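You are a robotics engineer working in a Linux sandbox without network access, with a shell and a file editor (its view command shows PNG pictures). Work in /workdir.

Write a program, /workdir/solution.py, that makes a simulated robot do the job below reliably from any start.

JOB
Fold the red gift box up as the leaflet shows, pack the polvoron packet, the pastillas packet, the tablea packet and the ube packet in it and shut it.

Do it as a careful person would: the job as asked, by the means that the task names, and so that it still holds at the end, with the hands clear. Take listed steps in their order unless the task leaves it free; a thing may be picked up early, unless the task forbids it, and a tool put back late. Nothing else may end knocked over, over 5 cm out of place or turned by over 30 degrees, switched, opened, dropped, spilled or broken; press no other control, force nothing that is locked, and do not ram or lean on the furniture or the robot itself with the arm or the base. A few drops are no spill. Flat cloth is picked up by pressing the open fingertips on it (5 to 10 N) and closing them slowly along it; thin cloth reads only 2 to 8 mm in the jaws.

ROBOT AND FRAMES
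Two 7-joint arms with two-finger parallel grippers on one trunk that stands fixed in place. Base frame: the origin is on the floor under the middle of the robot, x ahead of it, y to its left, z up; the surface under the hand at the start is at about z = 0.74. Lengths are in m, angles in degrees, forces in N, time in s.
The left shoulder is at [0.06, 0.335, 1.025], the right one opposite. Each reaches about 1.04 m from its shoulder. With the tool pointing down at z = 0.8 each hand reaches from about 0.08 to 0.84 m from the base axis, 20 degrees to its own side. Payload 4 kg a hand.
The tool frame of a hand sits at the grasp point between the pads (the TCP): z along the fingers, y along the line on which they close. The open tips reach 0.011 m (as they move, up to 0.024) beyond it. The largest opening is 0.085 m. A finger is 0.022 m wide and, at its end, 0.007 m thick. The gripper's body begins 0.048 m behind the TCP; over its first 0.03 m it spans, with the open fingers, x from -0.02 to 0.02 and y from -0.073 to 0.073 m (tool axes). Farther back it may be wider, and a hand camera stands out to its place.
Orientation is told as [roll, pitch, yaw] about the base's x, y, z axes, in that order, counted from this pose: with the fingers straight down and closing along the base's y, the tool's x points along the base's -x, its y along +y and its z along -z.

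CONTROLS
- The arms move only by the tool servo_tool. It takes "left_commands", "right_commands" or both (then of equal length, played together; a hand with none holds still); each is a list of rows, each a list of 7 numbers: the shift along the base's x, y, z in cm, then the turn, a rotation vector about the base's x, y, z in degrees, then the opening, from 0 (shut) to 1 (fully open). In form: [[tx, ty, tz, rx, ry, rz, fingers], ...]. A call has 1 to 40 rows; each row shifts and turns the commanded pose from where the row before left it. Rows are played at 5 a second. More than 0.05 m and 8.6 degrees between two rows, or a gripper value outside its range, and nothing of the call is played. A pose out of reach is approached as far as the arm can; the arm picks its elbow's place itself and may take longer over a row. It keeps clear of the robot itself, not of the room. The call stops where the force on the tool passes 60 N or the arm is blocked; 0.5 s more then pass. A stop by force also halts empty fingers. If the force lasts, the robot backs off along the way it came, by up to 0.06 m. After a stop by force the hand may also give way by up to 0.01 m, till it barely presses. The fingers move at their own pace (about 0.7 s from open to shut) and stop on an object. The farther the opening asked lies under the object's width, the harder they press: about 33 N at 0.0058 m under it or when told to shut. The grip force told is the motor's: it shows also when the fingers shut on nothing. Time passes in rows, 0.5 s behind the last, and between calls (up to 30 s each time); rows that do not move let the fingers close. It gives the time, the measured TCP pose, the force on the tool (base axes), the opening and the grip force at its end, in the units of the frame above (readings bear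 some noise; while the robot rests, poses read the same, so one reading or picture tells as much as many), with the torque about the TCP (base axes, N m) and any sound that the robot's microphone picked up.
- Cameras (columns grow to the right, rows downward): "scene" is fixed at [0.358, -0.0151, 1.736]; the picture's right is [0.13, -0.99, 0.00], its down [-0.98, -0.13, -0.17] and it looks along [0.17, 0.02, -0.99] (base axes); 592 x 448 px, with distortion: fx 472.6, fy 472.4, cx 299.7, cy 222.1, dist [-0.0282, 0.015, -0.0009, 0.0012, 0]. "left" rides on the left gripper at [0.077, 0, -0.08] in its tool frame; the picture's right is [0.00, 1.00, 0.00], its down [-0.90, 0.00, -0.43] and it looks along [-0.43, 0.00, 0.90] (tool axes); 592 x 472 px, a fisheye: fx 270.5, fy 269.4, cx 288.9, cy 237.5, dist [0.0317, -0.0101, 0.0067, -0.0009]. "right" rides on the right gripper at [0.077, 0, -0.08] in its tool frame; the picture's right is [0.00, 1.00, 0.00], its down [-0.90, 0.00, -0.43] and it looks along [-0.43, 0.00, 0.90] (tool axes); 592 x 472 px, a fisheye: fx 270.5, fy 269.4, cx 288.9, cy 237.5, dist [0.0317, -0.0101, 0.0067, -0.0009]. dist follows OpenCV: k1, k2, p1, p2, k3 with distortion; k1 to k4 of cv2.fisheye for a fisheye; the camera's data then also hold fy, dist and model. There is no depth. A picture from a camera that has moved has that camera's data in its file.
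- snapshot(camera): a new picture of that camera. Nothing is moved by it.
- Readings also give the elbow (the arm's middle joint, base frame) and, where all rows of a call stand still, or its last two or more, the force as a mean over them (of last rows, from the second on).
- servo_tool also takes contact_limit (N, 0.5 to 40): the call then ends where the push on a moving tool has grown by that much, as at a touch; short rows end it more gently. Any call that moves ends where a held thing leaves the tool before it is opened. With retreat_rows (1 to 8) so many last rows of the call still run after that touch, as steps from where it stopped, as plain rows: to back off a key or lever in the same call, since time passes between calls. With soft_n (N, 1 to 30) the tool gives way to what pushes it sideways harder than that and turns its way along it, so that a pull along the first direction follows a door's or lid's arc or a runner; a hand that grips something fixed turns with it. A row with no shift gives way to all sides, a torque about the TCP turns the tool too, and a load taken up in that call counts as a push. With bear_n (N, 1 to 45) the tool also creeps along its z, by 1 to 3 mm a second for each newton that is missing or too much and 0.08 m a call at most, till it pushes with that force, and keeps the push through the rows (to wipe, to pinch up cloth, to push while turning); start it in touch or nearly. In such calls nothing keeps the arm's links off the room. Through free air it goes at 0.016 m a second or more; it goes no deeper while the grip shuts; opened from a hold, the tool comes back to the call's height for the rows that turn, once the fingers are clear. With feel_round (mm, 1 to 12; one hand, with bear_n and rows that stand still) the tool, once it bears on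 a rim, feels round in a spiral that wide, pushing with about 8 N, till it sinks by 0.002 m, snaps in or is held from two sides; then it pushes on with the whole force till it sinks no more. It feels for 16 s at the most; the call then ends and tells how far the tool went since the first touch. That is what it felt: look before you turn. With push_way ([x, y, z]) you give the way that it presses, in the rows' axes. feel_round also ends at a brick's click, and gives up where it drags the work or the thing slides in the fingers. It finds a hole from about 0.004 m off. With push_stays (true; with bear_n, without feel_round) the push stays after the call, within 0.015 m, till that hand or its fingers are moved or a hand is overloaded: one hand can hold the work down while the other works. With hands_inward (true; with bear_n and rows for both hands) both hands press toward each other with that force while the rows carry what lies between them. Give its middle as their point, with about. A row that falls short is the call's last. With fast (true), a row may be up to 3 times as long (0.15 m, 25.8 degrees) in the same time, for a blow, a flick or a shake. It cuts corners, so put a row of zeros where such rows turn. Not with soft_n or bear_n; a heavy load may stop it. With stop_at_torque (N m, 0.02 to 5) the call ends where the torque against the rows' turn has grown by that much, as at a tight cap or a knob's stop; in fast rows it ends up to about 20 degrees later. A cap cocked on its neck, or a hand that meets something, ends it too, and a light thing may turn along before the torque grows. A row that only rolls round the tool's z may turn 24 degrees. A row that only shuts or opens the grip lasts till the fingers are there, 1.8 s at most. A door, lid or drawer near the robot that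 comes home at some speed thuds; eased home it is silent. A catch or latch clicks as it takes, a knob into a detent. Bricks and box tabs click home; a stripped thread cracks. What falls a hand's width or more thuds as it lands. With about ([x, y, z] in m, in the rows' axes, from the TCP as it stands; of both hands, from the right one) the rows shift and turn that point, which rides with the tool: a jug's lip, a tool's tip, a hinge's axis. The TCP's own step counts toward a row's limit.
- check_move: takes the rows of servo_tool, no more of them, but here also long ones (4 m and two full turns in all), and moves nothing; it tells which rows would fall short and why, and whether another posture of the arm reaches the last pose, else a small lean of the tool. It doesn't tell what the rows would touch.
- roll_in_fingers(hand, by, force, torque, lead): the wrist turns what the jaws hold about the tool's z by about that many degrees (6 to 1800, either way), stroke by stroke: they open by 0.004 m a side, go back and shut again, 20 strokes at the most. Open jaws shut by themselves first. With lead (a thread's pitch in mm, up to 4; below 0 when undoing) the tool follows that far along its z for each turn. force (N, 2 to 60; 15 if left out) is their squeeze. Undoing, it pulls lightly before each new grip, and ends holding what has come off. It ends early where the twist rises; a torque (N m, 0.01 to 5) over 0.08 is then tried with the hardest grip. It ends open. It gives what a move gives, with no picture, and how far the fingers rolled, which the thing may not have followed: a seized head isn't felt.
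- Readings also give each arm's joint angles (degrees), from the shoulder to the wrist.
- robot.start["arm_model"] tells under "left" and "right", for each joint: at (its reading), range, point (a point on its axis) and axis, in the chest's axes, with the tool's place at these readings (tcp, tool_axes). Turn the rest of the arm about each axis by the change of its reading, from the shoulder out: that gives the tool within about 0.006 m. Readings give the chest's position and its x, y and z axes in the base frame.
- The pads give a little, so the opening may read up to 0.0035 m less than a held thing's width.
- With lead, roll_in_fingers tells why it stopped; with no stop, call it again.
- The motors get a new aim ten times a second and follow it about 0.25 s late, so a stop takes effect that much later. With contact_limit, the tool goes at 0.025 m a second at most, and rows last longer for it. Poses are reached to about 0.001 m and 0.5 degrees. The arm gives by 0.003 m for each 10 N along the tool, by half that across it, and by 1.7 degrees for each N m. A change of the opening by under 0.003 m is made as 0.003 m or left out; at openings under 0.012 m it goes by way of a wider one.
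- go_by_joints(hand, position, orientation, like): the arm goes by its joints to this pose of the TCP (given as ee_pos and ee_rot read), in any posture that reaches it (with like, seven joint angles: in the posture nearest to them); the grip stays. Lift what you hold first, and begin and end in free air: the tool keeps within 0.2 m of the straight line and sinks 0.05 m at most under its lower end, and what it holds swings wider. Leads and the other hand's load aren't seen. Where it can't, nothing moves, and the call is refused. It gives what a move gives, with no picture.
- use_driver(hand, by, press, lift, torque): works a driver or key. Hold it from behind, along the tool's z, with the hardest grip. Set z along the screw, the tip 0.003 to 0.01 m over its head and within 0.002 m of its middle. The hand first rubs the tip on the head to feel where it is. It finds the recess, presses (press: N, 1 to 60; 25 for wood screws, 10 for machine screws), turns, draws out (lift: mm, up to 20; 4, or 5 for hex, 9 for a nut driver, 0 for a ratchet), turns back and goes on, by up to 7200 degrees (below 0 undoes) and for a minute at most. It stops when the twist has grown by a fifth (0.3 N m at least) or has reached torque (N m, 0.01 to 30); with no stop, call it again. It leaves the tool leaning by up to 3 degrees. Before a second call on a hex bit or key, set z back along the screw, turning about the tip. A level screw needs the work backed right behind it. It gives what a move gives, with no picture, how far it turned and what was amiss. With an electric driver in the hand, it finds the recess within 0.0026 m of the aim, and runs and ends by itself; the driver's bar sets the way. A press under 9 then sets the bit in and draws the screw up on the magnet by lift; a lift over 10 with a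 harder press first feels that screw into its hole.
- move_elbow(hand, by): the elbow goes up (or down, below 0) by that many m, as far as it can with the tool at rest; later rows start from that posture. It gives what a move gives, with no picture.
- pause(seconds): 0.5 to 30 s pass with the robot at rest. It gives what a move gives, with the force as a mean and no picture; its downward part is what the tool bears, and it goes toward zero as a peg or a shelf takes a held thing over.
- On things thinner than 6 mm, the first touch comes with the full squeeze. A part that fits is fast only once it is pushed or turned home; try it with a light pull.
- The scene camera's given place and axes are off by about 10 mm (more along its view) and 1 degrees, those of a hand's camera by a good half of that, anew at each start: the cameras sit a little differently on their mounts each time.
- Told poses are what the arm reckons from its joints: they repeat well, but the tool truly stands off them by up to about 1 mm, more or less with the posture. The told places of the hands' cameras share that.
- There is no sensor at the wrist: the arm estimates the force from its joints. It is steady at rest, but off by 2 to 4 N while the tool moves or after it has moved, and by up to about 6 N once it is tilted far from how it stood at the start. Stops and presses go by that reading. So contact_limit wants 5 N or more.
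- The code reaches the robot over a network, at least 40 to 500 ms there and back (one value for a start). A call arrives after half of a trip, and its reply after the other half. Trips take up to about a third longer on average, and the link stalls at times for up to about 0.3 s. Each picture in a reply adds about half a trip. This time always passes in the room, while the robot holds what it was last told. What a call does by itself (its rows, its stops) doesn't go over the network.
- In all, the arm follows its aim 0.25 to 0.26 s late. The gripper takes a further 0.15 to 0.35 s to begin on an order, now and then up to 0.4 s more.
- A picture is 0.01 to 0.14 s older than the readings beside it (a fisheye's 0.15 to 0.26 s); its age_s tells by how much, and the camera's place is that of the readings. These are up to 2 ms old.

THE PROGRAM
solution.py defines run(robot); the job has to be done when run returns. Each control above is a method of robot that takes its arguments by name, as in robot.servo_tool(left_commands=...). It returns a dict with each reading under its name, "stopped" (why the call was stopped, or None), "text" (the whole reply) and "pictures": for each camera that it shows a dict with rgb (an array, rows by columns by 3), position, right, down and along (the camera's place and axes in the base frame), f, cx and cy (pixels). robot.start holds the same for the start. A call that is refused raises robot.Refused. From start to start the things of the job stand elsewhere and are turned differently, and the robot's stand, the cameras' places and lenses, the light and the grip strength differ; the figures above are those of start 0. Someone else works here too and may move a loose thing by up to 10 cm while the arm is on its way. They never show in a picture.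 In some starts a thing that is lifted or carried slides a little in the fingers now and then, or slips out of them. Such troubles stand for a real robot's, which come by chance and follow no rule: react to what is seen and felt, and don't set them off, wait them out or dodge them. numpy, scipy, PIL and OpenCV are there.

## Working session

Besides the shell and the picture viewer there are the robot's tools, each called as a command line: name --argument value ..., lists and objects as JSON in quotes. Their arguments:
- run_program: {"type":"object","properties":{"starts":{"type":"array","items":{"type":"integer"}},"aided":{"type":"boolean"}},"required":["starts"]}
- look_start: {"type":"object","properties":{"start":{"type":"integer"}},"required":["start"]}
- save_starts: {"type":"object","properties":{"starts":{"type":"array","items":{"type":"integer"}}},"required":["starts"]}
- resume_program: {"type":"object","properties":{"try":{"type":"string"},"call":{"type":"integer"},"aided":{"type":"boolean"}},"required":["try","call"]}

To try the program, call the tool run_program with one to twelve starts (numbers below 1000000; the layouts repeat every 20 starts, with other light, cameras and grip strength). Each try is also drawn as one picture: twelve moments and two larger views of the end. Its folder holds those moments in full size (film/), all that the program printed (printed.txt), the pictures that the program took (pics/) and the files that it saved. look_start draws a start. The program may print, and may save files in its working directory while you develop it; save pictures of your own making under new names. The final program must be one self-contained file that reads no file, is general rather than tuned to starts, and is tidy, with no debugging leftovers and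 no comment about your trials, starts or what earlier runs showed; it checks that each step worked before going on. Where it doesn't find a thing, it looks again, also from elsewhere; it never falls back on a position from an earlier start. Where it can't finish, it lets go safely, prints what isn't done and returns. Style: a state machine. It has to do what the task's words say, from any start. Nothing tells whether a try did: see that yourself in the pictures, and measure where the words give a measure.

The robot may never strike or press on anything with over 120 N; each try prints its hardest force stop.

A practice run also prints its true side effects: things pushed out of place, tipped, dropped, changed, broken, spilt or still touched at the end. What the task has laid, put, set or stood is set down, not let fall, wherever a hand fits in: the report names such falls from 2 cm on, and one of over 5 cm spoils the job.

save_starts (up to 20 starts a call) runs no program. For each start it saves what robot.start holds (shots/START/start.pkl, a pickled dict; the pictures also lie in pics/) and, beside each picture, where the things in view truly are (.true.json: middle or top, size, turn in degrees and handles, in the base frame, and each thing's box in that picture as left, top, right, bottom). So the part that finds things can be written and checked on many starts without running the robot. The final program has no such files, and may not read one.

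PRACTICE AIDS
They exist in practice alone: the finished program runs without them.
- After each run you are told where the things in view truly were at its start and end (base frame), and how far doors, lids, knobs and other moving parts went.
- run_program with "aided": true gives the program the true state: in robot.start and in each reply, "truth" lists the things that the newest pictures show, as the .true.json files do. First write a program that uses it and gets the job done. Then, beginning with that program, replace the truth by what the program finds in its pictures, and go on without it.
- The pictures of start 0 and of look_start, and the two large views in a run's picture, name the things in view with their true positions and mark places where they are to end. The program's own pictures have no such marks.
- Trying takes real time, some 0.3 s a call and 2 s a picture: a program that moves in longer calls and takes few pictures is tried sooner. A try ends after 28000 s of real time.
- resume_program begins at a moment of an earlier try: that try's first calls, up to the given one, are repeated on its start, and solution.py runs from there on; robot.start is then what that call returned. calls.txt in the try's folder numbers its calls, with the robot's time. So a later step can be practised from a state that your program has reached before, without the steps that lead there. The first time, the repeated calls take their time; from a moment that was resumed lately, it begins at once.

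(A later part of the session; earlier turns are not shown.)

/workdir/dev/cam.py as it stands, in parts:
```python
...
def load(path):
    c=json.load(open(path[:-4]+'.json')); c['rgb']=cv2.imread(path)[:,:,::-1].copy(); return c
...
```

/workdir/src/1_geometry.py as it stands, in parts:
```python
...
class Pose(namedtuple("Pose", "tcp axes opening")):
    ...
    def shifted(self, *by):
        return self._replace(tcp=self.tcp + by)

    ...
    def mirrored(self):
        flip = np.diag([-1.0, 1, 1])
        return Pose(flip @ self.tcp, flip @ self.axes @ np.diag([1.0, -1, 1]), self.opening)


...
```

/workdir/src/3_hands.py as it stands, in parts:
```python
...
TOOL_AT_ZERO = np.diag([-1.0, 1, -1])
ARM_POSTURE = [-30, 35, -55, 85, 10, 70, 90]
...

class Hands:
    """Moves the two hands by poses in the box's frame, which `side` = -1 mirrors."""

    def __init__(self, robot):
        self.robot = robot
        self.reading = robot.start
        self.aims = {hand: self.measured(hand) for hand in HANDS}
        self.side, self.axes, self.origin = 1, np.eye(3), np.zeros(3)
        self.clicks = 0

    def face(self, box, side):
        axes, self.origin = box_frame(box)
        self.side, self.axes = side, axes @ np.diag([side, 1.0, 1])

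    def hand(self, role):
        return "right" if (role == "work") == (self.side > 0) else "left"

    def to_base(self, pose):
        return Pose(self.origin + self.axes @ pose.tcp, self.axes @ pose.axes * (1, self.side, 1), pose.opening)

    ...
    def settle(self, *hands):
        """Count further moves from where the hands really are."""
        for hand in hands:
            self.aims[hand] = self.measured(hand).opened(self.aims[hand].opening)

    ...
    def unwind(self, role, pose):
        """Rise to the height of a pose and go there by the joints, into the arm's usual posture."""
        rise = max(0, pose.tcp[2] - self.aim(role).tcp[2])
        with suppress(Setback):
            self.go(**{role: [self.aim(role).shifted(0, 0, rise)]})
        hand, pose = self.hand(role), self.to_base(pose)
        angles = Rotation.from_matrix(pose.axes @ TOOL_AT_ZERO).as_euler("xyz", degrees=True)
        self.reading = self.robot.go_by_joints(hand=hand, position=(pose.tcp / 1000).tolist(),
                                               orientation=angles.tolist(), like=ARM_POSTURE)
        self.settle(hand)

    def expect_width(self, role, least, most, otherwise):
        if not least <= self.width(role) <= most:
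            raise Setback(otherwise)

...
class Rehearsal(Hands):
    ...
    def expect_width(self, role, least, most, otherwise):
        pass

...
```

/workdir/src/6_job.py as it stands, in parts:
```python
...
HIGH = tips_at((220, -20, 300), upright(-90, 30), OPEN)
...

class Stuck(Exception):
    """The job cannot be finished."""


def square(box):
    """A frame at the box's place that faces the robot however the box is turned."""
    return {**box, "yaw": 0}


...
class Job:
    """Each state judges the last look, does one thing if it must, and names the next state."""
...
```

```bash
cd /workdir && cat src/2_vision.py; cat dev/mk.py dev/wrap.py dev/sum.sh
```

```text
# -------------------------------------------------------------------------------- vision

MOUNT_SPREAD = {"x": 6, "y": 6, "z": 6, "rx": 0.7, "ry": 0.7, "rz": 0.7}
MOUNT = {f"{hand} camera {axis}": spread for hand in HANDS for axis, spread in MOUNT_SPREAD.items()}
FINE = 2


# Pale and deep shades of each thing, as (redness, blueness).
SHADES = {"table": [(-0.08, -0.05), (-0.15, -0.08)],
          "card": [(0.24, -0.05), (0.4, -0.06), (0.55, -0.06)],
          "polvoron": [(0.01, -0.14), (0.02, -0.35)],
          "pastillas": [(0.02, 0.01), (0.12, 0.03), (0.22, 0.04)],
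          "tablea": [(0.1, -0.11), (0.25, -0.23)],
          "ube": [(0.07, 0.13), (0.2, 0.3)]}


def share_around(outline, mask):
    """How much of a band round an outline is set in a mask."""
    band = np.zeros(mask.shape, np.uint8)
    for value, thickness in ((1, 17), (0, 7), (0, cv2.FILLED)):
        cv2.drawContours(band, [outline], -1, value, thickness)
    return np.count_nonzero(mask & (band > 0)) / max(np.count_nonzero(band), 1)


class View:
    """A hand camera's picture. `state` holds what is known of the box and the camera mounts."""

    def __init__(self, hand, picture):
        self.hand = hand
        self.picture = picture
        self.position = 1000 * np.array(picture["position"])
        self.axes = np.array([picture["right"], picture["down"], picture["along"]]).T
        rgb = cv2.GaussianBlur(picture["rgb"].astype(np.float32), (0, 0), 0.8)
        red, green, blue = cv2.split(rgb)
        redness, blueness = (red - green) / (red + green + 20), (blue - green) / (blue + green + 20)
        gaps = [np.min([np.hypot(redness - r, blueness - b) for r, b in shades], axis=0) for shades in SHADES.values()]
        nearest = np.argmin(gaps, axis=0)
        self.dark = (rgb.max(axis=2) < 100) & (np.ptp(rgb, axis=2) < 14)
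        self.colours = {name: (nearest == index) & ~self.dark for index, name in enumerate(SHADES)}
        self.box = self.find_card((red - green - 7) / (red + green + 10))

    def find_card(self, redness):
        """The red card; small red patches, the leaflet's drawings and dark places tell nothing about it."""
        fine = cv2.resize(redness, None, fx=FINE, fy=FINE, interpolation=cv2.INTER_CUBIC)
        red = cv2.morphologyEx((fine > 0.1).astype(np.uint8), cv2.MORPH_OPEN, np.ones((3, 3)))
        patches = [patch for patch in cv2.findContours(red, cv2.RETR_EXTERNAL, cv2.CHAIN_APPROX_NONE)[0]
                   if len(patch) > 100 and share_around(patch // FINE, self.colours["table"]) > 0.17]
        areas = [cv2.contourArea(patch) for patch in patches]
        card = np.zeros_like(red)
        cv2.drawContours(card, [p for p, area in zip(patches, areas) if area > max(areas) / 4], -1, 1, -1)
        return Silhouette(self, card, self.dark | (redness > 0.1))

    def patches(self, colour):
        """A mask for each patch of a colour that lies on the table or in the box, its print filled in."""
        mask = cv2.morphologyEx(self.colours[colour].astype(np.uint8), cv2.MORPH_OPEN, np.ones((3, 3)))
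        mask = cv2.morphologyEx(mask, cv2.MORPH_CLOSE, np.ones((5, 5)))
        table = self.colours["table"]
        for outline in cv2.findContours(mask, cv2.RETR_EXTERNAL, cv2.CHAIN_APPROX_SIMPLE)[0]:
            hull = cv2.convexHull(outline)
            if cv2.contourArea(outline) > 250 and share_around(hull, table | self.box.inside) > 0.6:
                patch = cv2.fillConvexPoly(np.zeros_like(mask), hull, 1)
                yield cv2.dilate(patch, np.ones((3, 3))) & ~table | patch

    def project(self, points, state):
        mount = np.array([state[f"{self.hand} camera {axis}"] for axis in MOUNT_SPREAD])
        local = ((points - self.position) @ self.axes - mount[:3]) @ cv2.Rodrigues(np.radians(mount[3:]))[0]
        radius = np.hypot(local[..., 0], local[..., 1]) + 1e-9
        angle = np.minimum(np.arctan2(radius, local[..., 2]), 1.6)
        lens = self.picture
        scale = angle * np.polyval([*lens["dist"][::-1], 1], angle ** 2) / radius
        return local[..., :2] * scale[..., None] * (lens["f"], lens["fy"]) + (lens["cx"], lens["cy"])

    def sample(self, image, points, state):
        """Values of an image of this view at points in the room; 0 where they are out of it."""
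        pixels = self.project(points, state)
        return ndimage.map_coordinates(image.astype(np.float32), [pixels[..., 1], pixels[..., 0]], order=1)


class Silhouette:
    """Where a view shows a thing, where it surely does not, and how far the outline is."""

    def __init__(self, view, fine_mask, unknown):
        self.view = view
        self.inside = fine_mask[::FINE, ::FINE] > 0
        self.outside = ~self.inside & ~unknown
        inward, outward = (cv2.distanceTransform(m, cv2.DIST_L2, 5) for m in (fine_mask, 1 - fine_mask))
        self.distance = cv2.GaussianBlur(np.where(fine_mask, 0.5 - inward, outward - 0.5), (0, 0), 1) / FINE
        hidden = ndimage.binary_opening(~self.inside & unknown, iterations=2)
        self.trusted = ~ndimage.binary_dilation(hidden, iterations=4, border_value=1)

    def draw(self, faces, state):
        """Mask of a shape's faces in this view, and the pixels of their points."""
        mask = np.zeros(self.inside.shape, np.uint8)
        pixels = self.view.project(np.vstack(faces), state)
        for face in np.split(np.round(pixels * 16).astype(np.int32), np.cumsum([len(f) for f in faces])[:-1]):
            cv2.fillPoly(mask, [face], 1, shift=4)
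        return mask, pixels

    def outline_points(self, faces, state):
        """Indices of the shape's points that lie on its outline and are in plain view."""
        mask, pixels = self.draw(faces, state)
        mask = cv2.morphologyEx(mask, cv2.MORPH_CLOSE, np.ones((5, 5)))
        depth = cv2.GaussianBlur(mask.astype(np.float32), (0, 0), 1.5)
        depth, trusted = (ndimage.map_coordinates(image, pixels.T[::-1], order=1)
                          for image in (depth, self.trusted.astype(np.float32)))
        return np.flatnonzero((depth < 0.76) & (trusted > 0.9))

    def offsets(self, points, state):
        """Signed distances, in pixels, of points from the outline seen."""
        pixels = (self.view.project(points, state) + 0.5) * FINE - 0.5
        return ndimage.map_coordinates(self.distance, pixels.T[::-1], order=1, mode="nearest")


def mismatch(shape, silhouettes, state):
    """Area in which a shape and its pictures disagree, as a share of the area seen."""
    faces = shape(state, rough=True)
    wrong = seen = 0
    for silhouette in silhouettes:
        drawn = silhouette.draw(faces, state)[0] > 0
        wrong += np.count_nonzero(drawn & silhouette.outside) + np.count_nonzero(silhouette.inside & ~drawn)
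        seen += np.count_nonzero(silhouette.inside)
    return wrong / seen if seen else np.inf


def search(shape, silhouettes, state, steps):
    """Rough fit: vary the values named in `steps`, in ever smaller steps, to lessen the mismatch."""
    least = mismatch(shape, silhouettes, state)
    for scale in (1, 0.5, 0.25, 0.125):
        for _ in range(8):
            before = least
            for name, step in steps.items():
                for sign in (1, -1):
                    trial = {**state, name: state[name] + sign * step * scale}
                    wrong = mismatch(shape, silhouettes, trial)
                    if wrong < least - 3e-4:
                        state, least = trial, wrong
                        break
            if least == before:
                break
    return state


def refine(shape, silhouettes, state, spreads):
    """Fine fit of the outline; `spreads` names the values to fit and how far off they may be.

    Returns the new state and the median distance, in pixels, that is left.
    """
    names = list(spreads)
    first = np.array([state[name] for name in names], float)
    stiffness = np.diag([4 / spread ** 2 for spread in spreads.values()])
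    values = first.copy()
    left = np.zeros(0)

    def offsets(trial, chosen):
        trial = {**state, **dict(zip(names, trial))}
        points = np.vstack(shape(trial))
        return np.concatenate([s.offsets(points[which], trial) for s, which in zip(silhouettes, chosen)])

    for tolerance in (8, 8, 5, 5, 3, 3, 2, 1.5, 1.2, 1, 1, 1):
        current = {**state, **dict(zip(names, values))}
        chosen = [s.outline_points(shape(current), current) for s in silhouettes]
        left = offsets(values, chosen)
        slopes = np.array([offsets(values + step, chosen) - offsets(values - step, chosen)
                           for step in 0.2 * np.eye(len(names))]) / 0.4
        weighted = slopes / (1 + (left / tolerance) ** 2) ** 2
        values -= np.linalg.solve(weighted @ slopes.T + stiffness, weighted @ left + stiffness @ (values - first))
    return {**state, **dict(zip(names, values))}, np.median(np.abs(left)) if len(left) > 15 else np.inf


def card_faces(spacing, layers):
    outlines = {name: along_outline(panel.outline, spacing) for name, panel in PANELS.items()}
    return [(name, np.column_stack([outline, np.full(len(outline), layer)]))
            for name, outline in outlines.items() for layer in layers]


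ROUGH_FACES = card_faces(40, [0])
FINE_FACES = card_faces(7, [CARD / 2, -CARD / 4])


def box_shape(state, rough=False):
    """The faces of the box's panels, in the base frame."""
    axes, origin = box_frame(state)
    frames = panel_frames(state)
    return [face @ (axes @ frames[name][0]).T + (axes @ frames[name][1] + origin)
            for name, face in (ROUGH_FACES if rough else FINE_FACES)]


def fit_box(views, state, creases):
    """The box's place and the angles of these creases, and how badly that suits the views."""
    silhouettes = [view.box for view in views]
    place = {"x": 16, "y": 16, "yaw": 6}
    state = search(box_shape, silhouettes, state, place)
    for name in creases:
        trials = [{**state, name: angle} for angle in (state[name], *range(-15, 95, 15))]
        state = min(trials, key=lambda trial: mismatch(box_shape, silhouettes, trial) + 0.002 * (trial[name] != state[name]))
    state = search(box_shape, silhouettes, state, {**place, **dict.fromkeys(creases, 12)})
    state = refine(box_shape, silhouettes, state, {**place, **dict.fromkeys(creases, 6)})[0]
    return state, mismatch(box_shape, silhouettes, state)


GRID_STEP = 5
GRID_CORNER = np.array([100, -750])
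GRID = np.stack(np.meshgrid(np.arange(190), np.arange(300), indexing="ij"), -1) * GRID_STEP + GRID_CORNER


def seen_from_above(views, images, state, height=0):
    """For each cell of a grid over the table, in how many of the views' images it is set."""
    cells = np.dstack([GRID, np.full(GRID.shape[:2], state["z"] + height)])
    return sum(view.sample(image, cells, state) for view, image in zip(views, images))


def find_blank(views, state):
    """Rough place of the flat blank, or None if it is not in the views."""
    red = seen_from_above(views, [view.box.inside for view in views], state) > 0.5
    if red.sum() * GRID_STEP ** 2 < 50000:
        return None
    middle = np.median(GRID[red], axis=0)
    silhouettes = [view.box for view in views]
    guesses = [{**state, "x": middle[0] - 50 * cos(yaw), "y": middle[1] - 50 * sin(yaw), "yaw": yaw}
               for yaw in range(-180, 180, 15)]
    guesses.sort(key=lambda guess: mismatch(box_shape, silhouettes, guess))
    fits = [search(box_shape, silhouettes, guess, {"x": 24, "y": 24, "yaw": 8}) for guess in guesses[:3]]
    best = min(fits, key=lambda fit: mismatch(box_shape, silhouettes, fit))
    return best if mismatch(box_shape, silhouettes, best) < 0.25 else None


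def map_clearance(views, state):
    """For each cell of the grid, how far it is from whatever stands round the flat blank."""
    free = seen_from_above(views, [view.colours["table"] | view.box.inside for view in views], state) > 0.7
    free = ~ndimage.binary_opening(~free, iterations=1, border_value=1)
    return GRID_STEP * (ndimage.distance_transform_edt(free) - ndimage.distance_transform_edt(~free))


def free_place(clearance, box, wish):
    """The place nearest to the one wished for to which the box can slide without touching anything."""
    axes, origin = box_frame(box)
    outline = (np.vstack(box_shape(box))[::5] - origin) @ axes
    steps = np.arange(-160, 161, 10)
    shifts = np.stack(np.meshgrid(steps, steps), -1).reshape(-1, 1, 2)
    room = []
    for share in np.linspace(0, 1, 9):
        turned = outline @ rot(UP, box["yaw"] + share * (wish["yaw"] - box["yaw"]) - 90).T
        cells = ((origin + turned)[:, :2] + share * shifts - GRID_CORNER) / GRID_STEP
        room.append(ndimage.map_coordinates(clearance, cells.transpose(2, 0, 1), order=1, mode="nearest"))
    intrusion = np.max(np.minimum(room[0], 14) - np.array(room), axis=(0, 2)).clip(0)
    places = origin[:2] + shifts[:, 0]
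    x, y = places[np.argmin(np.linalg.norm(places - (wish["x"], wish["y"]), axis=1) + 12 * intrusion)]
    return {**box, "x": x, "y": y, "yaw": wish["yaw"]}


# Length, width and height of each packet, in the order in which they are packed.
PACKETS = {"polvoron": (62, 40, 22), "pastillas": (60, 36, 20), "tablea": (52, 36, 24), "ube": (64, 32, 18)}
CUBE_FACES = [np.insert(along_outline(rectangle(-0.5, 0.5, -0.5, 0.5), 0.13), axis, level, axis=1) + UP / 2
              for axis in range(3) for level in (-0.5, 0.5)]


def packet_shape(state, rough=False):
    """The faces of a packet, in the base frame; its length lies along the u of its own frame."""
    axes, origin = box_frame(state)
    return [(face[::8] if rough else face) * state["size"] @ axes.T + origin for face in CUBE_FACES]


def find_packet(views, box, name):
    """Place, turn and size as it lies of a packet near the box, or None if no view shows it well."""
    length, width, height = PACKETS[name]
    cells = np.dstack([GRID, np.full(GRID.shape[:2], box["z"] + 0.7 * height)])
    best, least = None, 0.25
    for view in views:
        for patch in view.patches(name):
            footprint = GRID[view.sample(patch, cells, box) > 0.5]
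            if not 0.4 < len(footprint) * GRID_STEP ** 2 / (length * width) < 2.6:
                continue
            x, y = footprint.mean(axis=0)
            if abs(x - box["x"]) > 330 or abs(y - box["y"]) > 600:
                continue
            seen = [Silhouette(view, cv2.resize(patch, None, fx=FINE, fy=FINE), view.dark)]
            for size, doubt in (((length, width, height), 0), ((length, height, width), 0.05)):
                fit = min(({**box, "x": x, "y": y, "yaw": yaw, "size": size} for yaw in range(-90, 90, 15)),
                          key=lambda guess: mismatch(packet_shape, seen, guess))
                fit = search(packet_shape, seen, fit, {"x": 4, "y": 4, "yaw": 8})
                fit = refine(packet_shape, seen, fit, {"x": 4, "y": 4, "yaw": 8})[0]
                wrong = mismatch(packet_shape, seen, fit) + doubt
                if wrong < least:
                    best, least = fit, wrong
    return best


import sys, glob, pickle, zlib, base64, py_compile, os
os.chdir('/workdir')
src = ''.join(open(f).read() for f in sorted(glob.glob('src/[1-9]_*.py')))
a = [x for x in sys.argv[1:] if '=' not in x]; o = dict(x.split('=') for x in sys.argv[1:] if '=' in x)
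if a[:1] != ['final']:
    st, n = None, 0
    if a:
        n = int(a[1]); st = base64.b64encode(zlib.compress(pickle.load(open(glob.glob('runs/%s*/state.pkl' % a[0])[0], 'rb'))[n]))
    src += '\nSTATE = %r\nCALL = %d\nSTOP = %r\nGOTO = %r\n' % (st, n, o.get('stop'), o.get('state')) + open('dev/wrap.py').read()
    if 'extra' in o: src += open(o['extra']).read()
open('solution.py', 'w').write(src); py_compile.compile('solution.py', doraise=True)

# ======================= development only
import pickle, sys, traceback, time
_log = open('log.txt', 'w')
def L(*a): print(*a, file=_log, flush=True)
def _short(n): return {'front': 'F', 'back': 'B', 'lid': 'Lid', 'tuck': 'T'}.get(n) or n[0].upper() + {'wall': 'W', 'rim': 'R', 'lining': 'I', 'wing': 'Wg', 'front ear': 'FE', 'back ear': 'BE'}[n.split(' ', 1)[1]]
def _name(t):
    n = t['name'][13:]
    for a, b in (('front wall', 'front'), ('back wall', 'back'), ('tuck flap', 'tuck'), ('outer wall', 'wall'), ('wall top', 'rim'), ('inner wall', 'lining'), ('lid wing', 'wing')): n = n.replace(a, b)
    return n
class Spy:
    def __init__(s, robot): s.r = robot; s.n = CALL; s.start = robot.start; s.Refused = robot.Refused; s.T = {}; s.ang = {}; s.job = None; s.pics = []; s.saved = {}
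    def __getattr__(s, k):
        f = getattr(s.r, k)
        def call(**kw):
            try: r = f(**kw)
            except s.Refused as e: s.n += 1; L(s.n, 'REFUSED', k, e); raise
            s.n += 1
            for t in r.get('truth') or []: s.T[t['name']] = t
            fr = [f for f in traceback.extract_stack()[:-1] if f.name not in ('go', 'run', '<genexpr>', '<lambda>', '<listcomp>', 'call', 'step')][-1]
            if k == 'check_move': L(s.n, 'check', r['text'][:110])
            elif k == 'snapshot':
                p = r['pictures'][kw['camera']]; s.pics.append((s.n, kw['camera'], {**p, 'rgb': cv2.imencode('.png', p['rgb'])[1]}, dict(s.T)))
            else:
                note = ' // '.join(l for l in r['text'].split('\n') if not l.startswith(('time_s', 'left_', 'right_', 'chest', 'left joints allow', 'right joints allow')))
                H = s.job.hands; info = ''
                for h in HANDS:
                    if h + '_commands' in kw or kw.get('hand') == h:
                        info += ' %s(%.0f %.0f %.0f) F(%.0f %.0f %.0f) w%.0f' % (h[0].upper(), *((np.array(r[h + '_ee_pos']) * 1000 - H.origin) @ H.axes), *(np.array(r[h + '_wrist_force']) @ H.axes), r[h + '_grip_width'] * 1000) + ' j%s' % ','.join('%.0f' % a for a in r[h + '_joint angles'][3:])
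                    elif np.linalg.norm(r[h + '_wrist_force']) > 9: info += ' [%s F(%.0f %.0f %.0f)]' % (h[0], *(np.array(r[h + '_wrist_force']) @ H.axes))
                    if fr.name in ('take_ears', 'force_down') and h + '_commands' in kw: info += ' g%.0f' % r[h + '_gripper_force']
                ch = []
                for t in r.get('truth') or []:
                    if 'now' in t and t['name'].startswith('red'):
                        n = _short(_name(t))
                        if abs(t['now'] - s.ang.get(n, 0)) > 1.4: ch.append('%s %.0f' % (n, t['now'])); s.ang[n] = t['now']
                    if t['name'].endswith('packet'):
                        d = (np.array(t['centre']) * 1000 - H.origin) @ H.axes; n = t['name'][:3]; c = np.array([*t['centre'], t['yaw'] / 1000, t['tilt'] / 1000]) * 1000
                        if n in s.ang and np.abs(c - s.ang[n]).max() > 1.5 or n not in s.ang:
                            if n in s.ang: ch.append('%s(%.0f %.0f %.0f y%.0f t%.0f)' % (n, *d, t['yaw'], t['tilt']))
                            s.ang[n] = c
                    if t['name'] == 'red gift box':
                        d = (np.array(t['centre']) * 1000 - H.origin) @ H.axes
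                        dy = (t['yaw'] - np.degrees(np.arctan2(H.axes[1, 1], H.axes[0, 1])) + 180) % 180 - 90; dy = (dy + 180) % 180 - 90
                        info += ' box(%.0f %.0f %.0f)%s' % (d[0], d[1], (t['yaw'] + 90 - np.degrees(np.arctan2(H.axes[1, 1], H.axes[0, 1])) + 90) % 180 - 90, ' tilt%s' % t['tilt'] if t['tilt'] else '')
                L(s.n, '%s:%d' % (fr.name, fr.lineno), info, ' '.join(sorted(ch)), note[:200])
            return r
        return call
def _report(job, tag):
    s = job.robot; b = job.box; t = s.T.get('red gift box'); o = ''
    if t: o = 'err(%.1f %.1f %.1f)' % (b['x'] - t['centre'][0] * 1000, b['y'] - t['centre'][1] * 1000, (b['yaw'] - 90 - t['yaw'] + 90) % 180 - 90)
    A = {_name(t): t['now'] for t in s.T.values() if 'now' in t and t['name'].startswith('red')}
    L('==', s.n, tag, '(%.0f %.0f %.1f)' % (b['x'], b['y'], b['yaw']), o, ' '.join('%s %.0f%s' % (_short(n), b[n], '/%.0f' % A[n] if n in A else '') for n in PANELS if n != 'base' and (abs(b[n]) > 4 or abs(A.get(n, 0)) > 4) and not (b[n] == 90 and abs(A.get(n, 90) - 90) < 6)))
_fit_box = fit_box
def fit_box(*a):
    r = _fit_box(*a); L('fit wrong %.3f' % r[1] if len(a[2]) > 3 else 'walls %.0f %.0f d%.1f y%.1f %.3f' % (r[0]['front'], r[0]['back'], distance(r[0], a[1]), r[0]['yaw'] - a[1]['yaw'], r[1])); return r
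_find_packet = find_packet
def find_packet(views, box, name):
    f = _find_packet(views, box, name); t = SPY.T.get(name + ' packet')
    L('find', name, f and '(%.0f %.0f %.0f) uv(%.0f %.0f) %s' % (f['x'], f['y'], f['yaw'], *place_in(box, f)[:2], f['size']), 'err(%.1f %.1f %.0f)' % (f['x'] - t['centre'][0] * 1000, f['y'] - t['centre'][1] * 1000, (f['yaw'] - t['yaw']) % 180 - 90) if f and t else '')
    return f
def _wrap_state(name):
    f = getattr(Job, name)
    def g(job):
        s = job.robot; keep = {k: v for k, v in job.__dict__.items() if k not in ('robot', 'hands', 'views')}
        s.saved[s.n] = pickle.dumps((keep, {k: {h: tuple(p) for h, p in v.items()} if k == 'aims' else v for k, v in job.hands.__dict__.items() if k not in ('robot', 'reading')}))
        _report(job, name)
        if name == STOP: raise Stuck('dev stop')
        try: return f(job)
        except Setback as e: L('== SETBACK', e); raise
    setattr(Job, name, g)
for _n in ('survey', 'front', 'back', 'ears', 'sides', 'pack', 'flaps', 'shut'): _wrap_state(_n)
_init = Job.__init__
def _new_init(job, robot):
    _init(job, robot); robot.job = job
    if STATE:
        import zlib, base64
        a, b = pickle.loads(zlib.decompress(base64.b64decode(STATE))); job.__dict__.update(a); b['aims'] = {h: Pose(*p) for h, p in b['aims'].items()}; job.hands.__dict__.update(b)
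        job.state = GOTO or job.state
Job.__init__ = _new_init
_run = run
def run(robot):
    global SPY
    s = SPY = Spy(robot)
    try: _run(s)
    finally:
        _report(s.job, 'end'); L('mount', np.round([s.job.box[k] for k in MOUNT], 2), 'z %.1f' % s.job.box['z'])
        pickle.dump(s.saved, open('state.pkl', 'wb')); pickle.dump(s.pics, open('pics.pkl', 'wb'))
#!/bin/bash
# usage: sum.sh RUNNUMBER...   compact summary
for r in "$@"; do for d in /workdir/runs/${r}*; do echo "#### $d: $(tail -1 $d/printed.txt)"; python3 - $d <<'P'
import sys,re
L=open(sys.argv[1]+'/log.txt').read().split('\n'); seq=[]; errs=[]
for l in L:
    m=re.match(r'== (\d+) (\w+) \((.*?)\) (?:err\((.*?)\))?',l)
    if m:
        if not seq or not seq[-1].startswith(m[1]+':'): seq.append(m[1]+':'+m[2])
        else: seq[-1]=m[1]+':'+m[2]
        if m[4]: errs.append(max(abs(float(x)) for x in m[4].split()[:2]))
    elif l.startswith('== SETBACK'): seq.append('!!'+l[11:60]+'!!')
    elif l.startswith('walls'): seq.append('[%s]'%l)
    elif 'REFUSED' in l: seq.append('!!'+l[:100])
    elif 'heard' in l: seq.append('<%s %s>'%(l.split()[0],l.split('heard:')[1].split('//')[0].strip()))
    elif l.startswith('fit wrong') and float(l.split()[2])>0.09: seq.append('(fit %s)'%l.split()[2])
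print(' '.join(seq)); print('max err %.1f'%max(errs or [0]), 'maxF', max([max(abs(int(x)) for x in m.split()) for l in L for m in re.findall(r' F\((.*?)\)',l)] or [0]), [l for l in L if l.startswith('== ')][-1][:150])
P
done; done
```

```bash
cd /workdir && for d in runs/066* runs/076*; do echo $d; grep -A1 "unwind:" $d/log.txt | grep unwind | tail -n +5 | cut -c1-100; done 2>/dev/null | head -90; sed -n 160,175p runs/076_start34/calls.txt | cut -c1-300; python3 - <<'P'
import pickle,glob
s=pickle.load(open(sorted(glob.glob('/workdir/shots/*/start.pkl'))[0],'rb'))
for h in ('left','right'):
    print(h,[ (j['range']) for j in s['arm_model'][h]['joints']] if 'joints' in s['arm_model'][h] else s['arm_model'][h])
P
```

```text
runs/066_start20
100 unwind:576  L(-60 -96 310) F(1 0 -3) w50 j120,-30,38,87 box(-0 1 0)  
101 unwind:579  L(-226 -20 309) F(0 -0 -2) w50 j94,-8,68,84 box(-0 1 0)  
121 unwind:576  R(60 -97 309) F(0 -2 -1) w50 j120,15,33,40 box(-1 -1 0) B 63 
122 unwind:579  R(225 -20 309) F(1 -3 1) w50 j94,-8,68,85 box(-1 -1 0)  
162 unwind:576  L(-110 -17 310) F(1 -0 0) w40 j92,-141,-72,117 box(0 -4 0)  
163 unwind:579  L(-226 -20 310) F(0 -0 -1) w40 j94,-8,68,84 box(0 -4 0)  
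runs/066_start21
100 unwind:576  R(61 -95 309) F(3 -1 -1) w50 j120,26,36,31 box(-0 1 0) B 64 
101 unwind:579  R(226 -20 309) F(2 -3 -1) w50 j93,-8,68,85 box(-0 1 0)  
121 unwind:576  L(-59 -94 310) F(1 -0 -2) w50 j118,10,34,44 box(-0 2 0)  
122 unwind:579  L(-226 -20 310) F(1 -2 -1) w50 j93,-8,68,84 box(-0 2 0)  
195 unwind:576  L(-110 -18 310) F(-0 -0 -3) w40 j91,-140,-73,116 box(15 -4 0) tilt27 B 75 F 62 
196 unwind:579  L(-226 -20 310) F(3 1 -0) w40 j94,-8,67,84 box(14 -4 0) tilt27  
runs/066_start22
102 unwind:576  L(-59 -96 310) F(1 1 -1) w50 j115,10,33,42 box(0 0 0) B 62 
103 unwind:579  L(-226 -20 310) F(-1 2 -2) w50 j93,-8,66,81 box(0 0 0)  
123 unwind:576  R(59 -95 310) F(-3 -1 -2) w50 j120,0,33,60 box(-0 -0 0) B 61 
124 unwind:579  R(226 -20 310) F(-3 -1 -1) w50 j92,-10,71,91 box(-0 -0 0)  
161 unwind:576  L(-110 -19 309) F(0 1 -1) w40 j88,-141,-73,114 box(-0 -1 0)  
162 unwind:579  L(-225 -20 309) F(1 1 -1) w40 j94,-8,65,81 box(-0 -1 0)  
runs/066_start23
122 unwind:576  L(-60 -101 310) F(-1 1 -1) w50 j123,-21,30,78 box(2 1 0)  
123 unwind:579  L(-225 -20 310) F(1 1 -1) w50 j93,-8,68,84 box(2 1 0)  
143 unwind:576  R(60 -100 310) F(1 1 3) w51 j123,-42,39,99 box(1 -2 0)  
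144 unwind:579  R(225 -20 309) F(-2 1 0) w51 j94,-8,68,85 box(1 -2 0)  
184 unwind:576  L(-109 -19 310) F(1 1 -0) w40 j92,-141,-73,115 box(0 -1 1)  
185 unwind:579  L(-226 -20 309) F(-0 0 -1) w40 j94,-8,67,85 box(0 -1 1)  
runs/066_start24
101 unwind:576  L(-60 -97 310) F(0 -1 1) w50 j115,6,31,45 box(0 -0 0)  
102 unwind:579  L(-225 -20 309) F(1 2 1) w50 j92,-6,64,76 box(0 -0 0)  
122 unwind:576  R(59 -97 311) F(1 0 -1) w50 j123,2,31,61 box(0 0 0)  
123 unwind:579  R(225 -20 310) F(-2 -1 0) w50 j90,-8,73,91 box(0 0 0)  
163 unwind:576  L(-110 -17 310) F(0 1 -0) w40 j84,-147,-71,120 box(1 -4 0)  
164 unwind:579  L(-225 -20 309) F(2 1 1) w40 j92,-6,64,77 box(1 -4 0)  
runs/066_start25
100 unwind:576  R(60 -96 310) F(-0 -1 -1) w50 j118,21,34,35 box(2 1 0)  
101 unwind:579  R(226 -20 309) F(1 0 1) w50 j93,-7,68,84 box(2 1 0)  
121 unwind:576  L(-61 -94 309) F(-0 -1 1) w50 j118,2,33,56 box(2 0 -1) B 61 
122 unwind:579  L(-225 -20 309) F(-1 -1 0) w50 j92,-7,69,85 box(2 0 -1)  
159 unwind:576  R(110 -19 309) F(0 -0 -1) w40 j90,-141,-73,116 box(0 0 -2)  
160 unwind:579  R(225 -20 310) F(0 1 -1) w40 j92,-7,68,83 box(0 0 -2)  
runs/066_start26
98 unwind:576  L(-59 -101 310) F(1 -1 -2) w50 j118,-121,-52,168 box(-1 -0 0)  
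99 unwind:579  L(-225 -20 310) F(1 0 -1) w50 j101,-12,63,82 box(-1 -0 0)  
128 unwind:576  R(58 -99 309) F(1 -1 0) w50 j123,-4,28,69 box(-0 1 0)  
129 unwind:579  R(225 -20 309) F(-3 -2 1) w50 j86,-5,74,89 box(-0 1 0)  
171 unwind:576  L(-110 -17 310) F(-1 -1 -2) w40 j81,-148,-72,122 box(0 -2 0)  
172 unwind:579  L(-225 -20 310) F(-1 -1 0) w40 j89,-5,65,76 box(0 -2 0)  
runs/066_start27
100 unwind:576  L(-59 -99 310) F(-0 -2 1) w50 j118,-118,-56,176 box(-1 1 0)  
101 unwind:579  L(-225 -20 309) F(-1 -2 1) w50 j93,-8,68,85 box(-1 1 0)  
121 unwind:576  R(61 -97 311) F(1 1 -1) w50 j120,22,33,35 box(1 1 1) B 63 
122 unwind:579  R(226 -20 310) F(-1 -1 -2) w50 j93,-7,68,83 box(1 1 1)  
160 unwind:576  R(111 -16 310) F(1 1 -2) w40 j90,-140,-73,118 box(1 -1 0)  
161 unwind:579  R(226 -20 310) F(-0 1 -2) w40 j93,-8,68,84 box(1 -1 0)  
runs/066_start28
123 unwind:576  L(-59 -103 310) F(-1 -0 -0) w50 j122,-23,29,76 box(-0 0 0)  
124 unwind:579  L(-225 -20 309) F(0 -0 0) w50 j96,-9,65,82 box(-0 0 0)  
144 unwind:576  R(58 -102 310) F(-4 3 -0) w50 j124,-106,-76,162 box(-0 1 -1) B 64 
145 unwind:579  R(225 -20 310) F(-1 2 -0) w50 j94,-11,70,91 box(-0 1 -1)  
199 unwind:576  L(-105 -40 311) F(-3 -1 -0) w40 j90,-140,-77,100 box(1 -2 12)  
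200 unwind:579  L(-226 -20 310) F(-1 1 0) w40 j94,-8,66,82 box(1 -2 12)  
runs/066_start29
100 unwind:576  R(59 -98 309) F(0 -1 -1) w50 j119,-118,-53,176 box(1 0 1)  
101 unwind:579  R(225 -20 310) F(-0 -1 -1) w50 j94,-8,68,85 box(1 0 1)  
121 unwind:576  L(-59 -99 309) F(-0 -2 -2) w50 j122,-26,34,83 box(0 0 0) B 62 
122 unwind:579  L(-226 -20 310) F(-0 1 -0) w50 j94,-8,68,85 box(0 0 0)  
159 unwind:576  R(111 -17 310) F(1 -1 -1) w40 j91,-141,-72,117 box(-0 -1 0)  
160 unwind:579  R(226 -20 309) F(-1 -1 1) w40 j94,-8,67,84 box(-0 -1 0)  
runs/076_start30
100 unwind:576  L(-60 -95 310) F(1 0 -2) w50 j115,-118,-58,176 box(1 -0 0)  
101 unwind:579  L(-225 -20 310) F(3 -0 -1) w50 j94,-8,66,83 box(1 -0 0)  
121 unwind:576  R(58 -97 310) F(1 2 -1) w50 j121,10,33,46 box(-0 -0 0)  
122 unwind:579  R(225 -20 310) F(-1 2 -0) w50 j93,-8,69,87 box(-0 -0 0)  
163 unwind:576  L(-110 -16 310) F(2 1 -2) w40 j90,-140,-73,116 box(1 -1 -1)  
164 unwind:579  L(-225 -19 310) F(3 -0 -2) w40 j94,-8,66,82 box(1 -1 -1)  
runs/076_start31
102 unwind:576  L(-60 -95 310) F(0 -3 -1) w50 j113,5,34,45 box(-1 1 0)  
103 unwind:579  L(-226 -20 310) F(0 -1 -3) w50 j94,-8,63,77 box(-1 1 0)  
123 unwind:576  R(58 -94 309) F(-0 2 -2) w50 j120,32,40,32 box(-1 0 -1) B 63 
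124 unwind:579  R(226 -20 309) F(-0 2 0) w50 j91,-9,73,94 box(-1 0 -1)  
166 unwind:576  L(-110 -16 310) F(-0 -1 -4) w40 j85,-142,-74,114 box(1 -2 -1)  
167 unwind:579  L(-226 -20 310) F(2 -2 -3) w40 j94,-8,63,77 box(1 -2 -1)  
runs/076_start32
100 unwind:576  R(59 -94 309) F(2 1 -1) w50 j118,-25,37,82 box(-0 1 0)  
101 unwind:579  R(225 -20 310) F(2 2 -2) w50 j93,-8,68,84 box(-0 1 0)  
121 unwind:576  L(-59 -94 310) F(0 -1 -4) w50 j117,6,34,50 box(-1 1 0) B 63 
122 unwind:579  L(-225 -20 310) F(-1 -0 -2) w50 j93,-7,68,84 box(-1 1 0)  
160 unwind:576  R(111 -17 311) F(0 0 -2) w40 j91,-141,-72,118 box(1 -2 1)  
160 327.1 s servo_tool
161 331.0 s servo_tool
162 331.8 s servo_tool
163 333.7 s servo_tool
164 334.9 s servo_tool
165 337.6 s servo_tool
166 339.4 s servo_tool
167 343.7 s servo_tool
168 347.7 s servo_tool
left {'at': [3.56, 31.46, -29.23, 80.33, 15.53, 72.15, 146.06], 'range': [[-175.0, 175.0], [-126.0, 126.0], [-175.0, 175.0], [2.0, 145.0], [-175.0, 175.0], [-117.0, 117.0], [-175.0, 175.0]], 'point': [[0.06, 0.33, -0.1284], [0.0603, 0.3354, 0.0], [0.1703, 0.3349, 0.1794], [0.2769, 0.3227, 0.3605], [0.4386, 0.2065, 0.2984], [0.5222, 0.1501, 0.266], [0.5222, 0.1499, 0.0986]], 'axis': [[0.0, 0.0, -1.0], [0.0621, 0.9981, 0.0], [0.521, -0.0324, 0.853], [0.4699, 0.8451, -0.2549], [0.7899, -0.5315, -0.3058], [0.5582, 0.8297, 0.0], [0.0006, -0.0004, -1.0]], 'slides': [False, False, False, False, False, False, False], 'tcp': [0.5223, 0.1498, -0.0435], 'tool_axes': [[-1.0, -0.0001, -0.0006], [-0.0001, 1.0, -0.0004], [0.0006, -0.0004, -1.0]]}
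right {'at': [-25.6, 27.44, -53.28, 92.21, 22.92, 71.92, 148.31], 'range': [[-175.0, 175.0], [-126.0, 126.0], [-175.0, 175.0], [2.0, 145.0], [-175.0, 175.0], [-117.0, 117.0], [-175.0, 175.0]], 'point': [[0.06, -0.33, -0.1284], [0.0577, -0.3348, 0.0], [0.1423, -0.3825, 0.1867], [0.2273, -0.419, 0.3758], [0.3933, -0.3092, 0.3136], [0.4789, -0.256, 0.2809], [0.479, -0.2559, 0.1134]], 'axis': [[0.0, 0.0, 1.0], [0.4322, 0.9018, 0.0], [-0.4155, 0.1991, -0.8875], [-0.3832, 0.8466, 0.3693], [-0.8083, -0.5009, 0.3095], [-0.5271, 0.8498, -0.0011], [-0.0014, 0.0004, 1.0]], 'slides': [False, False, False, False, False, False, False], 'tcp': [0.4792, -0.256, -0.0286], 'tool_axes': [[-1.0, -0.002, -0.0014], [-0.002, 1.0, -0.0004], [0.0014, -0.0004, -1.0]]}
```

```bash
cd /workdir && grep "^==" runs/076_start34/log.txt | cut -c1-80 && cat src/1_geometry.py src/2_vision.py src/3_hands.py src/4_steps.py src/5_packets.py src/6_job.py > /tmp/base.py && cat /tmp/base.py - > solution.py <<'P'

def run(robot):
    job = Job(robot); hands = job.hands
    job.box.update(x=489, y=-2, yaw=-0.3)
    hands.face(square(job.box), 1)
    print({k: v for k, v in robot.start.items() if 'joint' in k})
    for shift in ((0,0,0),(0,0,0),(0,0,0),(0,0,60),(60,0,0),(0,-60,0),(60,-60,60)):
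        pose = hands.to_base(HIGH.shifted(*shift).mirrored())
        angles = Rotation.from_matrix(pose.axes @ TOOL_AT_ZERO).as_euler("xyz", degrees=True)
        try:
            r = robot.go_by_joints(hand='left', position=(pose.tcp / 1000).tolist(), orientation=angles.tolist(), like=ARM_POSTURE)
            print(shift, 'ok', r['left_joint angles']); break
        except robot.Refused as e:
            print(shift, e)
P
```

```text
== 0 survey (450 0 0.0)  
== 19 front (506 8 9.4) err(0.3 -0.9 0.4) 
== 40 front (508 8 9.1) err(-0.4 -1.0 0.1) F 65/64
== 40 back (508 8 9.1) err(-0.4 -1.0 0.1) F 65/64
== 75 back (448 28 0.7) err(0.5 -1.4 -0.3) F 61/62 B 76/74 Lid -17/-15 RBE -11/-
== 75 ears (448 28 0.7) err(0.5 -1.4 -0.3) F 61/62 B 76/74 Lid -17/-15 RBE -11/-
== 104 ears (489 -2 0.1) err(0.1 -1.4 0.1) F 62/62 B 64/64 Lid -18/-15 T 5/0 LFE
== 125 ears (489 -2 -0.3) err(0.1 -0.4 -0.3) F 63/62 B 64/64 Lid -17/-15 LFE 92/
== 125 sides (489 -2 -0.3) err(0.1 -0.4 -0.3) F 63/62 B 64/64 Lid -17/-15 LFE 92
== 169 end (489 -2 -0.3) err(0.1 -0.4 -0.3) F 63/89 B 64/89 Lid -17/-15 LFE 92/8
```

resume_program --try "076_start34" --call 166 --aided true

```text
start 34: the program ran to its end; ended at 348 s after 1 calls; force stops 0; side effects: none; picture: runs/077_start34/film.png
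truly, at the start (base frame, m): red gift box middle [0.506, 0.009, 0.741], turned -81.0 degrees; polvoron packet middle [0.524, 0.308, 0.751], turned -90.0 degrees; red gift box inside top [0.51, 0.009, 0.743], turned -81.0 degrees; pastillas packet middle [0.651, 0.298, 0.75], turned -64.0 degrees; tablea packet middle [0.496, -0.282, 0.752], turned -84.0 degrees; ube packet middle [0.629, -0.246, 0.749], turned -93.0 degrees; red gift box left wall top middle [0.481, 0.166, 0.741], turned to 0.0 degrees (shut 90.0, open 0.0); red gift box left inner wall middle [0.475, 0.2, 0.741], turned to 0.0 degrees (shut 90.0, open 0.0); red gift box left outer wall middle [0.486, 0.132, 0.741], turned to -0.0 degrees (shut 90.0, open 0.0); red gift box left back ear middle [0.576, 0.138, 0.741], turned to 0.0 degrees (shut 90.0, open 0.0); red gift box left front ear middle [0.4, 0.109, 0.741], turned to -0.0 degrees (shut 90.0, open 0.0); red gift box left lid wing middle [0.667, 0.142, 0.741], turned to 0.0 degrees (shut 90.0, open 0.0); red gift box back wall middle [0.596, 0.023, 0.741], turned to -0.0 degrees (shut 90.0, open 0.0); red gift box right front ear middle [0.437, -0.12, 0.741], turned to -0.0 degrees (shut 90.0, open 0.0); red gift box right wall top middle [0.532, -0.149, 0.741], turned to 0.0 degrees (shut 90.0, open 0.0); red gift box right inner wall middle [0.538, -0.183, 0.741], turned to 0.0 degrees (shut 90.0, open 0.0)
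truly, at the end (base frame, m): red gift box middle [0.489, -0.002, 0.741], turned -90.0 degrees; polvoron packet middle [0.524, 0.308, 0.751], turned -90.0 degrees; red gift box inside top [0.493, -0.002, 0.743], turned -90.0 degrees; pastillas packet middle [0.651, 0.298, 0.75], turned -64.0 degrees; tablea packet middle [0.496, -0.282, 0.752], turned -84.0 degrees; ube packet middle [0.629, -0.246, 0.749], turned -93.0 degrees; red gift box right wall top middle [0.489, -0.093, 0.805], turned to 87.6 degrees (shut 90.0, open 0.0); red gift box right lid wing middle [0.565, -0.107, 0.86], turned to -0.7 degrees (shut 90.0, open 0.0); red gift box right outer wall middle [0.489, -0.096, 0.773], turned to 89.6 degrees (shut 90.0, open 0.0); red gift box right inner wall middle [0.489, -0.089, 0.774], turned to 91.7 degrees (shut 90.0, open 0.0); red gift box right front ear middle [0.456, -0.093, 0.772], turned to 89.5 degrees (shut 90.0, open 0.0); red gift box right back ear middle [0.522, -0.092, 0.772], turned to 89.5 degrees (shut 90.0, open 0.0); red gift box lid middle [0.564, -0.002, 0.86], turned to -14.7 degrees (shut 90.0, open 0.0); red gift box tuck flap middle [0.587, -0.002, 0.942], turned to 0.0 degrees (shut 90.0, open 0.0); red gift box front wall middle [0.429, -0.003, 0.773], turned to 89.2 degrees (shut 90.0, open 0.0); red gift box back wall middle [0.548, -0.002, 0.773], turned to 89.0 degrees (shut 90.0, open 0.0)
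truly, parts that move: red gift box left wall top turns from 90 (shut) to 0 (open) degrees: 0 at the start, 0 to 2.4 on the way, 1.2 at the end; red gift box left inner wall turns from 90 (shut) to 0 (open) degrees: 0 at the start, 0 to 1.9 on the way, 1.2 at the end; red gift box left outer wall turns from 90 (shut) to 0 (open) degrees: -0 at the start, -0 to 6.7 on the way, 0.7 at the end; red gift box left back ear turns from 90 (shut) to 0 (open) degrees: 0 at the start, -31.6 to 157.5 on the way, 80.7 at the end; red gift box left front ear turns from 90 (shut) to 0 (open) degrees: -0 at the start, -0 to 164.8 on the way, 84.5 at the end; red gift box left lid wing turns from 90 (shut) to 0 (open) degrees: 0 at the start, -1.5 to 0.1 on the way, -1.3 at the end; red gift box back wall turns from 90 (shut) to 0 (open) degrees: -0 at the start, -0.8 to 145.8 on the way, 89 at the end; red gift box right front ear turns from 90 (shut) to 0 (open) degrees: -0 at the start, -0 to 163 on the way, 89.5 at the end
{'left_joint angles': [-12.6, 27.3, -70.0, 91.4, -140.4, -72.3, 117.0], 'right_joint angles': [-2.0, 42.7, -51.7, 92.3, 36.3, 63.4, 120.5], "left joints allow a turn about the tool's z of": [80.0, -320.0]}
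(0, 0, 0) ok [-46.4, 26.5, -58.5, 93.2, -7.8, 67.6, 84.2]
```

```bash
cd /workdir && python3 - <<'P'
s=open('src/3_hands.py').read()
old=s[s.index("        hand, pose = self.hand(role), self.to_base(pose)\n"):s.index("    def expect_width(self, role, least, most, otherwise):\n        if")]
new='''        hand = self.hand(role)
        angles = Rotation.from_matrix(self.to_base(pose).axes @ TOOL_AT_ZERO).as_euler("xyz", degrees=True)
        for aside in range(0, 80, 8):
            goal = self.to_base(pose.shifted(0, -aside, aside)).tcp / 1000
            with suppress(self.robot.Refused):
                self.reading = self.robot.go_by_joints(hand=hand, position=goal.tolist(),
                                                       orientation=angles.tolist(), like=ARM_POSTURE)
                self.settle(hand)
                return
        raise Stuck("an arm finds no way back to its usual posture")

'''
s=s.replace(old,new)
s=s.replace('''class Hands:
''','''class Stuck(Exception):
    """The job cannot be finished."""


class Hands:
''',1)
open('src/3_hands.py','w').write(s)
s=open('src/6_job.py').read()
s=s.replace('''class Stuck(Exception):
    """The job cannot be finished."""


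''','')
open('src/6_job.py','w').write(s)
P
sed -n 18,75p runs/076_start38/log.txt | cut -c1-200
```

```text
27 press:592  R(10 15 17) F(-2 -4 13) w86 j75,43,86,139 box(1 0 0)  
28 press:595  R(10 15 17) F(-2 -0 24) w86 j75,43,86,139 box(1 0 0)  
29 press:595  R(10 15 17) F(-1 0 30) w86 j76,43,85,139 box(1 0 0)  
30 peel_front:682  L(25 -141 34) F(0 0 1) w0 j98,37,45,53 [r F(-1 0 30)] box(1 0 0)  
31 peel_front:683  L(25 -139 24) F(1 -1 3) w0 j98,38,44,52 [r F(-1 0 30)] box(1 0 0)  
32 peel_front:684  L(25 -130 24) F(1 -17 2) w0 j99,38,43,55 [r F(-1 4 28)] box(0 3 -1)  
33 peel_front:685  L(25 -112 52) F(0 0 1) w0 j98,36,47,57 [r F(-1 5 27)] box(0 3 -1)  
34 peel_front:687  L(25 -142 24) F(1 -1 1) w0 j98,38,44,52 [r F(-1 5 27)] box(0 3 -1)  
35 peel_front:682  L(25 -141 35) F(0 -1 2) w0 j98,37,45,53 [r F(-1 5 27)] box(0 3 -1)  
36 peel_front:683  L(25 -140 24) F(2 -0 5) w0 j98,38,44,52 [r F(-1 5 27)] box(0 3 -1)  
37 peel_front:684  L(25 -129 24) F(0 -16 5) w0 j98,38,44,55 [r F(-1 6 27)] box(0 3 -1)  
38 peel_front:685  L(25 -113 51) F(-0 0 1) w0 j97,36,48,57 [r F(-1 5 27)] box(0 3 -1)  
39 peel_front:687  L(25 -143 24) F(0 -1 3) w0 j98,38,44,52 [r F(-1 5 27)] box(0 3 -1)  
40 peel_front:682  L(25 -141 34) F(-0 -1 1) w0 j98,37,46,53 [r F(-1 5 27)] box(0 3 -1)  
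41 peel_front:683  L(24 -139 24) F(2 -1 4) w0 j98,38,44,52 [r F(-1 5 27)] box(0 3 -1)  
42 peel_front:684  L(24 -129 24) F(1 -15 4) w0 j98,38,43,55 [r F(-1 6 26)] box(0 3 -1)  
43 peel_front:685  L(24 -114 51) F(0 -1 1) w0 j98,36,47,57 [r F(-1 5 27)] box(0 3 -1) F 4 
44 peel_front:687  L(24 -142 24) F(-1 1 2) w0 j98,38,44,52 [r F(-1 5 27)] box(0 3 -1)  
== SETBACK the front edge slips off the fingertip
45 let_go:1207  L(24 -142 143) F(0 0 0) w25 j92,29,59,59 [r F(-1 5 27)] box(0 3 -1)  
46 let_go:1207  R(9 43 115) F(-1 -0 0) w85 j65,39,98,142 box(0 3 -1)  
47 go_to:1151  L(-208 0 179) F(-0 2 1) w85 j123,-4,30,83 R(208 -0 178) F(-0 0 -1) w85 j119,-2,46,98 box(-2 2 29)  
fit wrong 0.012
== 49 front (389 -62 29.3) err(-0.1 0.0 0.3) F 4/4
50 check right hand would fall short: row 24 (row 24: joint 4 at its end (1 is at the shoulder); short by 0.021 m and 0
51 check every row is in reach
52 reach_for_front:676  L(25 -141 104) F(-0 0 1) w0 j95,30,53,59 R(-10 16 97) F(-1 0 0) w85 j73,40,95,141 box(-0 0 -0)  
walls 4 0 d0.4 y-0.1 0.027
55 press:589  R(10 15 57) F(-1 1 2) w85 j74,41,90,138 box(-0 0 -0)  
56 press:590  R(10 15 25) F(-2 -0 2) w85 j75,43,87,138 box(-0 0 -0)  
57 press:592  R(10 15 17) F(-3 -3 12) w86 j74,43,86,139 box(-0 0 -0)  
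58 press:595  R(10 15 17) F(-3 1 25) w86 j75,43,86,138 box(-0 0 -0)  
59 press:595  R(10 15 17) F(-3 1 30) w86 j75,44,86,138 box(-0 0 -0)  
60 peel_front:682  L(25 -142 34) F(0 -0 1) w0 j98,35,44,55 [r F(-3 1 31)] box(-0 0 -0)  
61 peel_front:683  L(26 -139 24) F(1 -0 4) w0 j99,36,42,55 [r F(-3 1 30)] box(-0 0 -0)  
62 peel_front:684  L(25 -130 24) F(1 -16 5) w0 j99,36,42,57 [r F(-2 4 28)] box(0 1 -0)  
63 peel_front:685  L(26 -122 51) F(1 -12 3) w0 j99,34,45,59 [r F(-2 4 28)] box(-0 2 -0) F 30 
64 peel_front:687  L(25 -141 24) F(0 2 2) w0 j99,36,42,54 [r F(-2 4 28)] box(-0 2 -0) F 10 
65 fold_front:697  L(25 -129 24) F(0 -8 3) w0 j99,36,42,56 [r F(-2 4 28)] box(-0 2 -0)  
66 fold_front:698  L(28 -47 55) F(-1 -3 4) w0 j107,58,45,30 [r F(-2 4 28)] box(-0 2 -0) F 131 
67 fold_front:700  L(26 -118 136) F(-0 -0 1) w0 j95,30,56,61 [r F(-2 4 28)] box(-0 2 -0) F 66 
68 fold_front:702  R(-20 15 130) F(-1 -2 -0) w85 j72,38,97,142 box(0 1 -0)  
69 go_to:1151  L(-208 1 177) F(0 2 -1) w85 j123,-9,30,88 R(207 -0 180) F(0 -1 -0) w85 j119,-3,46,99 box(-1 1 29)  
fit wrong 0.013
== 71 front (390 -61 29.0) err(-0.1 -0.1 0.0) F 67/66
== 71 back (390 -61 29.0) err(-0.1 -0.1 0.0) F 67/66
72 check every row is in reach
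73 check every row is in reach
74 take_front:716  L(-32 -90 103) F(0 -1 1) w50 j97,23,51,-28 box(-0 0 -0)  
75 take_front:717  L(-32 -78 48) F(0 -1 2) w50 j99,24,44,-29 box(-0 0 -0)  
76 take_front:718  L(-33 -79 49) F(0 -1 2) w3 j99,24,44,-30 box(1 -0 -0)  
77 slide_box:731  L(-32 -78 49) F(1 -0 1) w3 j123,46,17,-18 box(2 1 0)  
78 leave_front:724  L(-52 -90 134) F(1 -0 1) w50 j123,38,31,-7 box(2 1 0)  
79 go_to:1151  L(-207 0 180) F(-1 2 1) w85 j119,-10,37,94 R(207 0 179) F(-1 -2 0) w85 j116,-4,44,95 box(2 1 0)  
fit wrong 0.012
82 take_front:716  L(-32 -90 103) F(-0 0 1) w50 j121,41,28,-12 box(-0 0 0)  
83 take_front:717  L(-32 -79 48) F(-0 -1 2) w50 j122,47,17,-19 box(-0 0 0)  
84 take_front:718  L(-32 -79 48) F(-0 0 2) w3 j122,47,17,-19 box(-0 0 0)  
```

```bash
cd /workdir && python3 dev/mk.py
```

```text
(no output)
```

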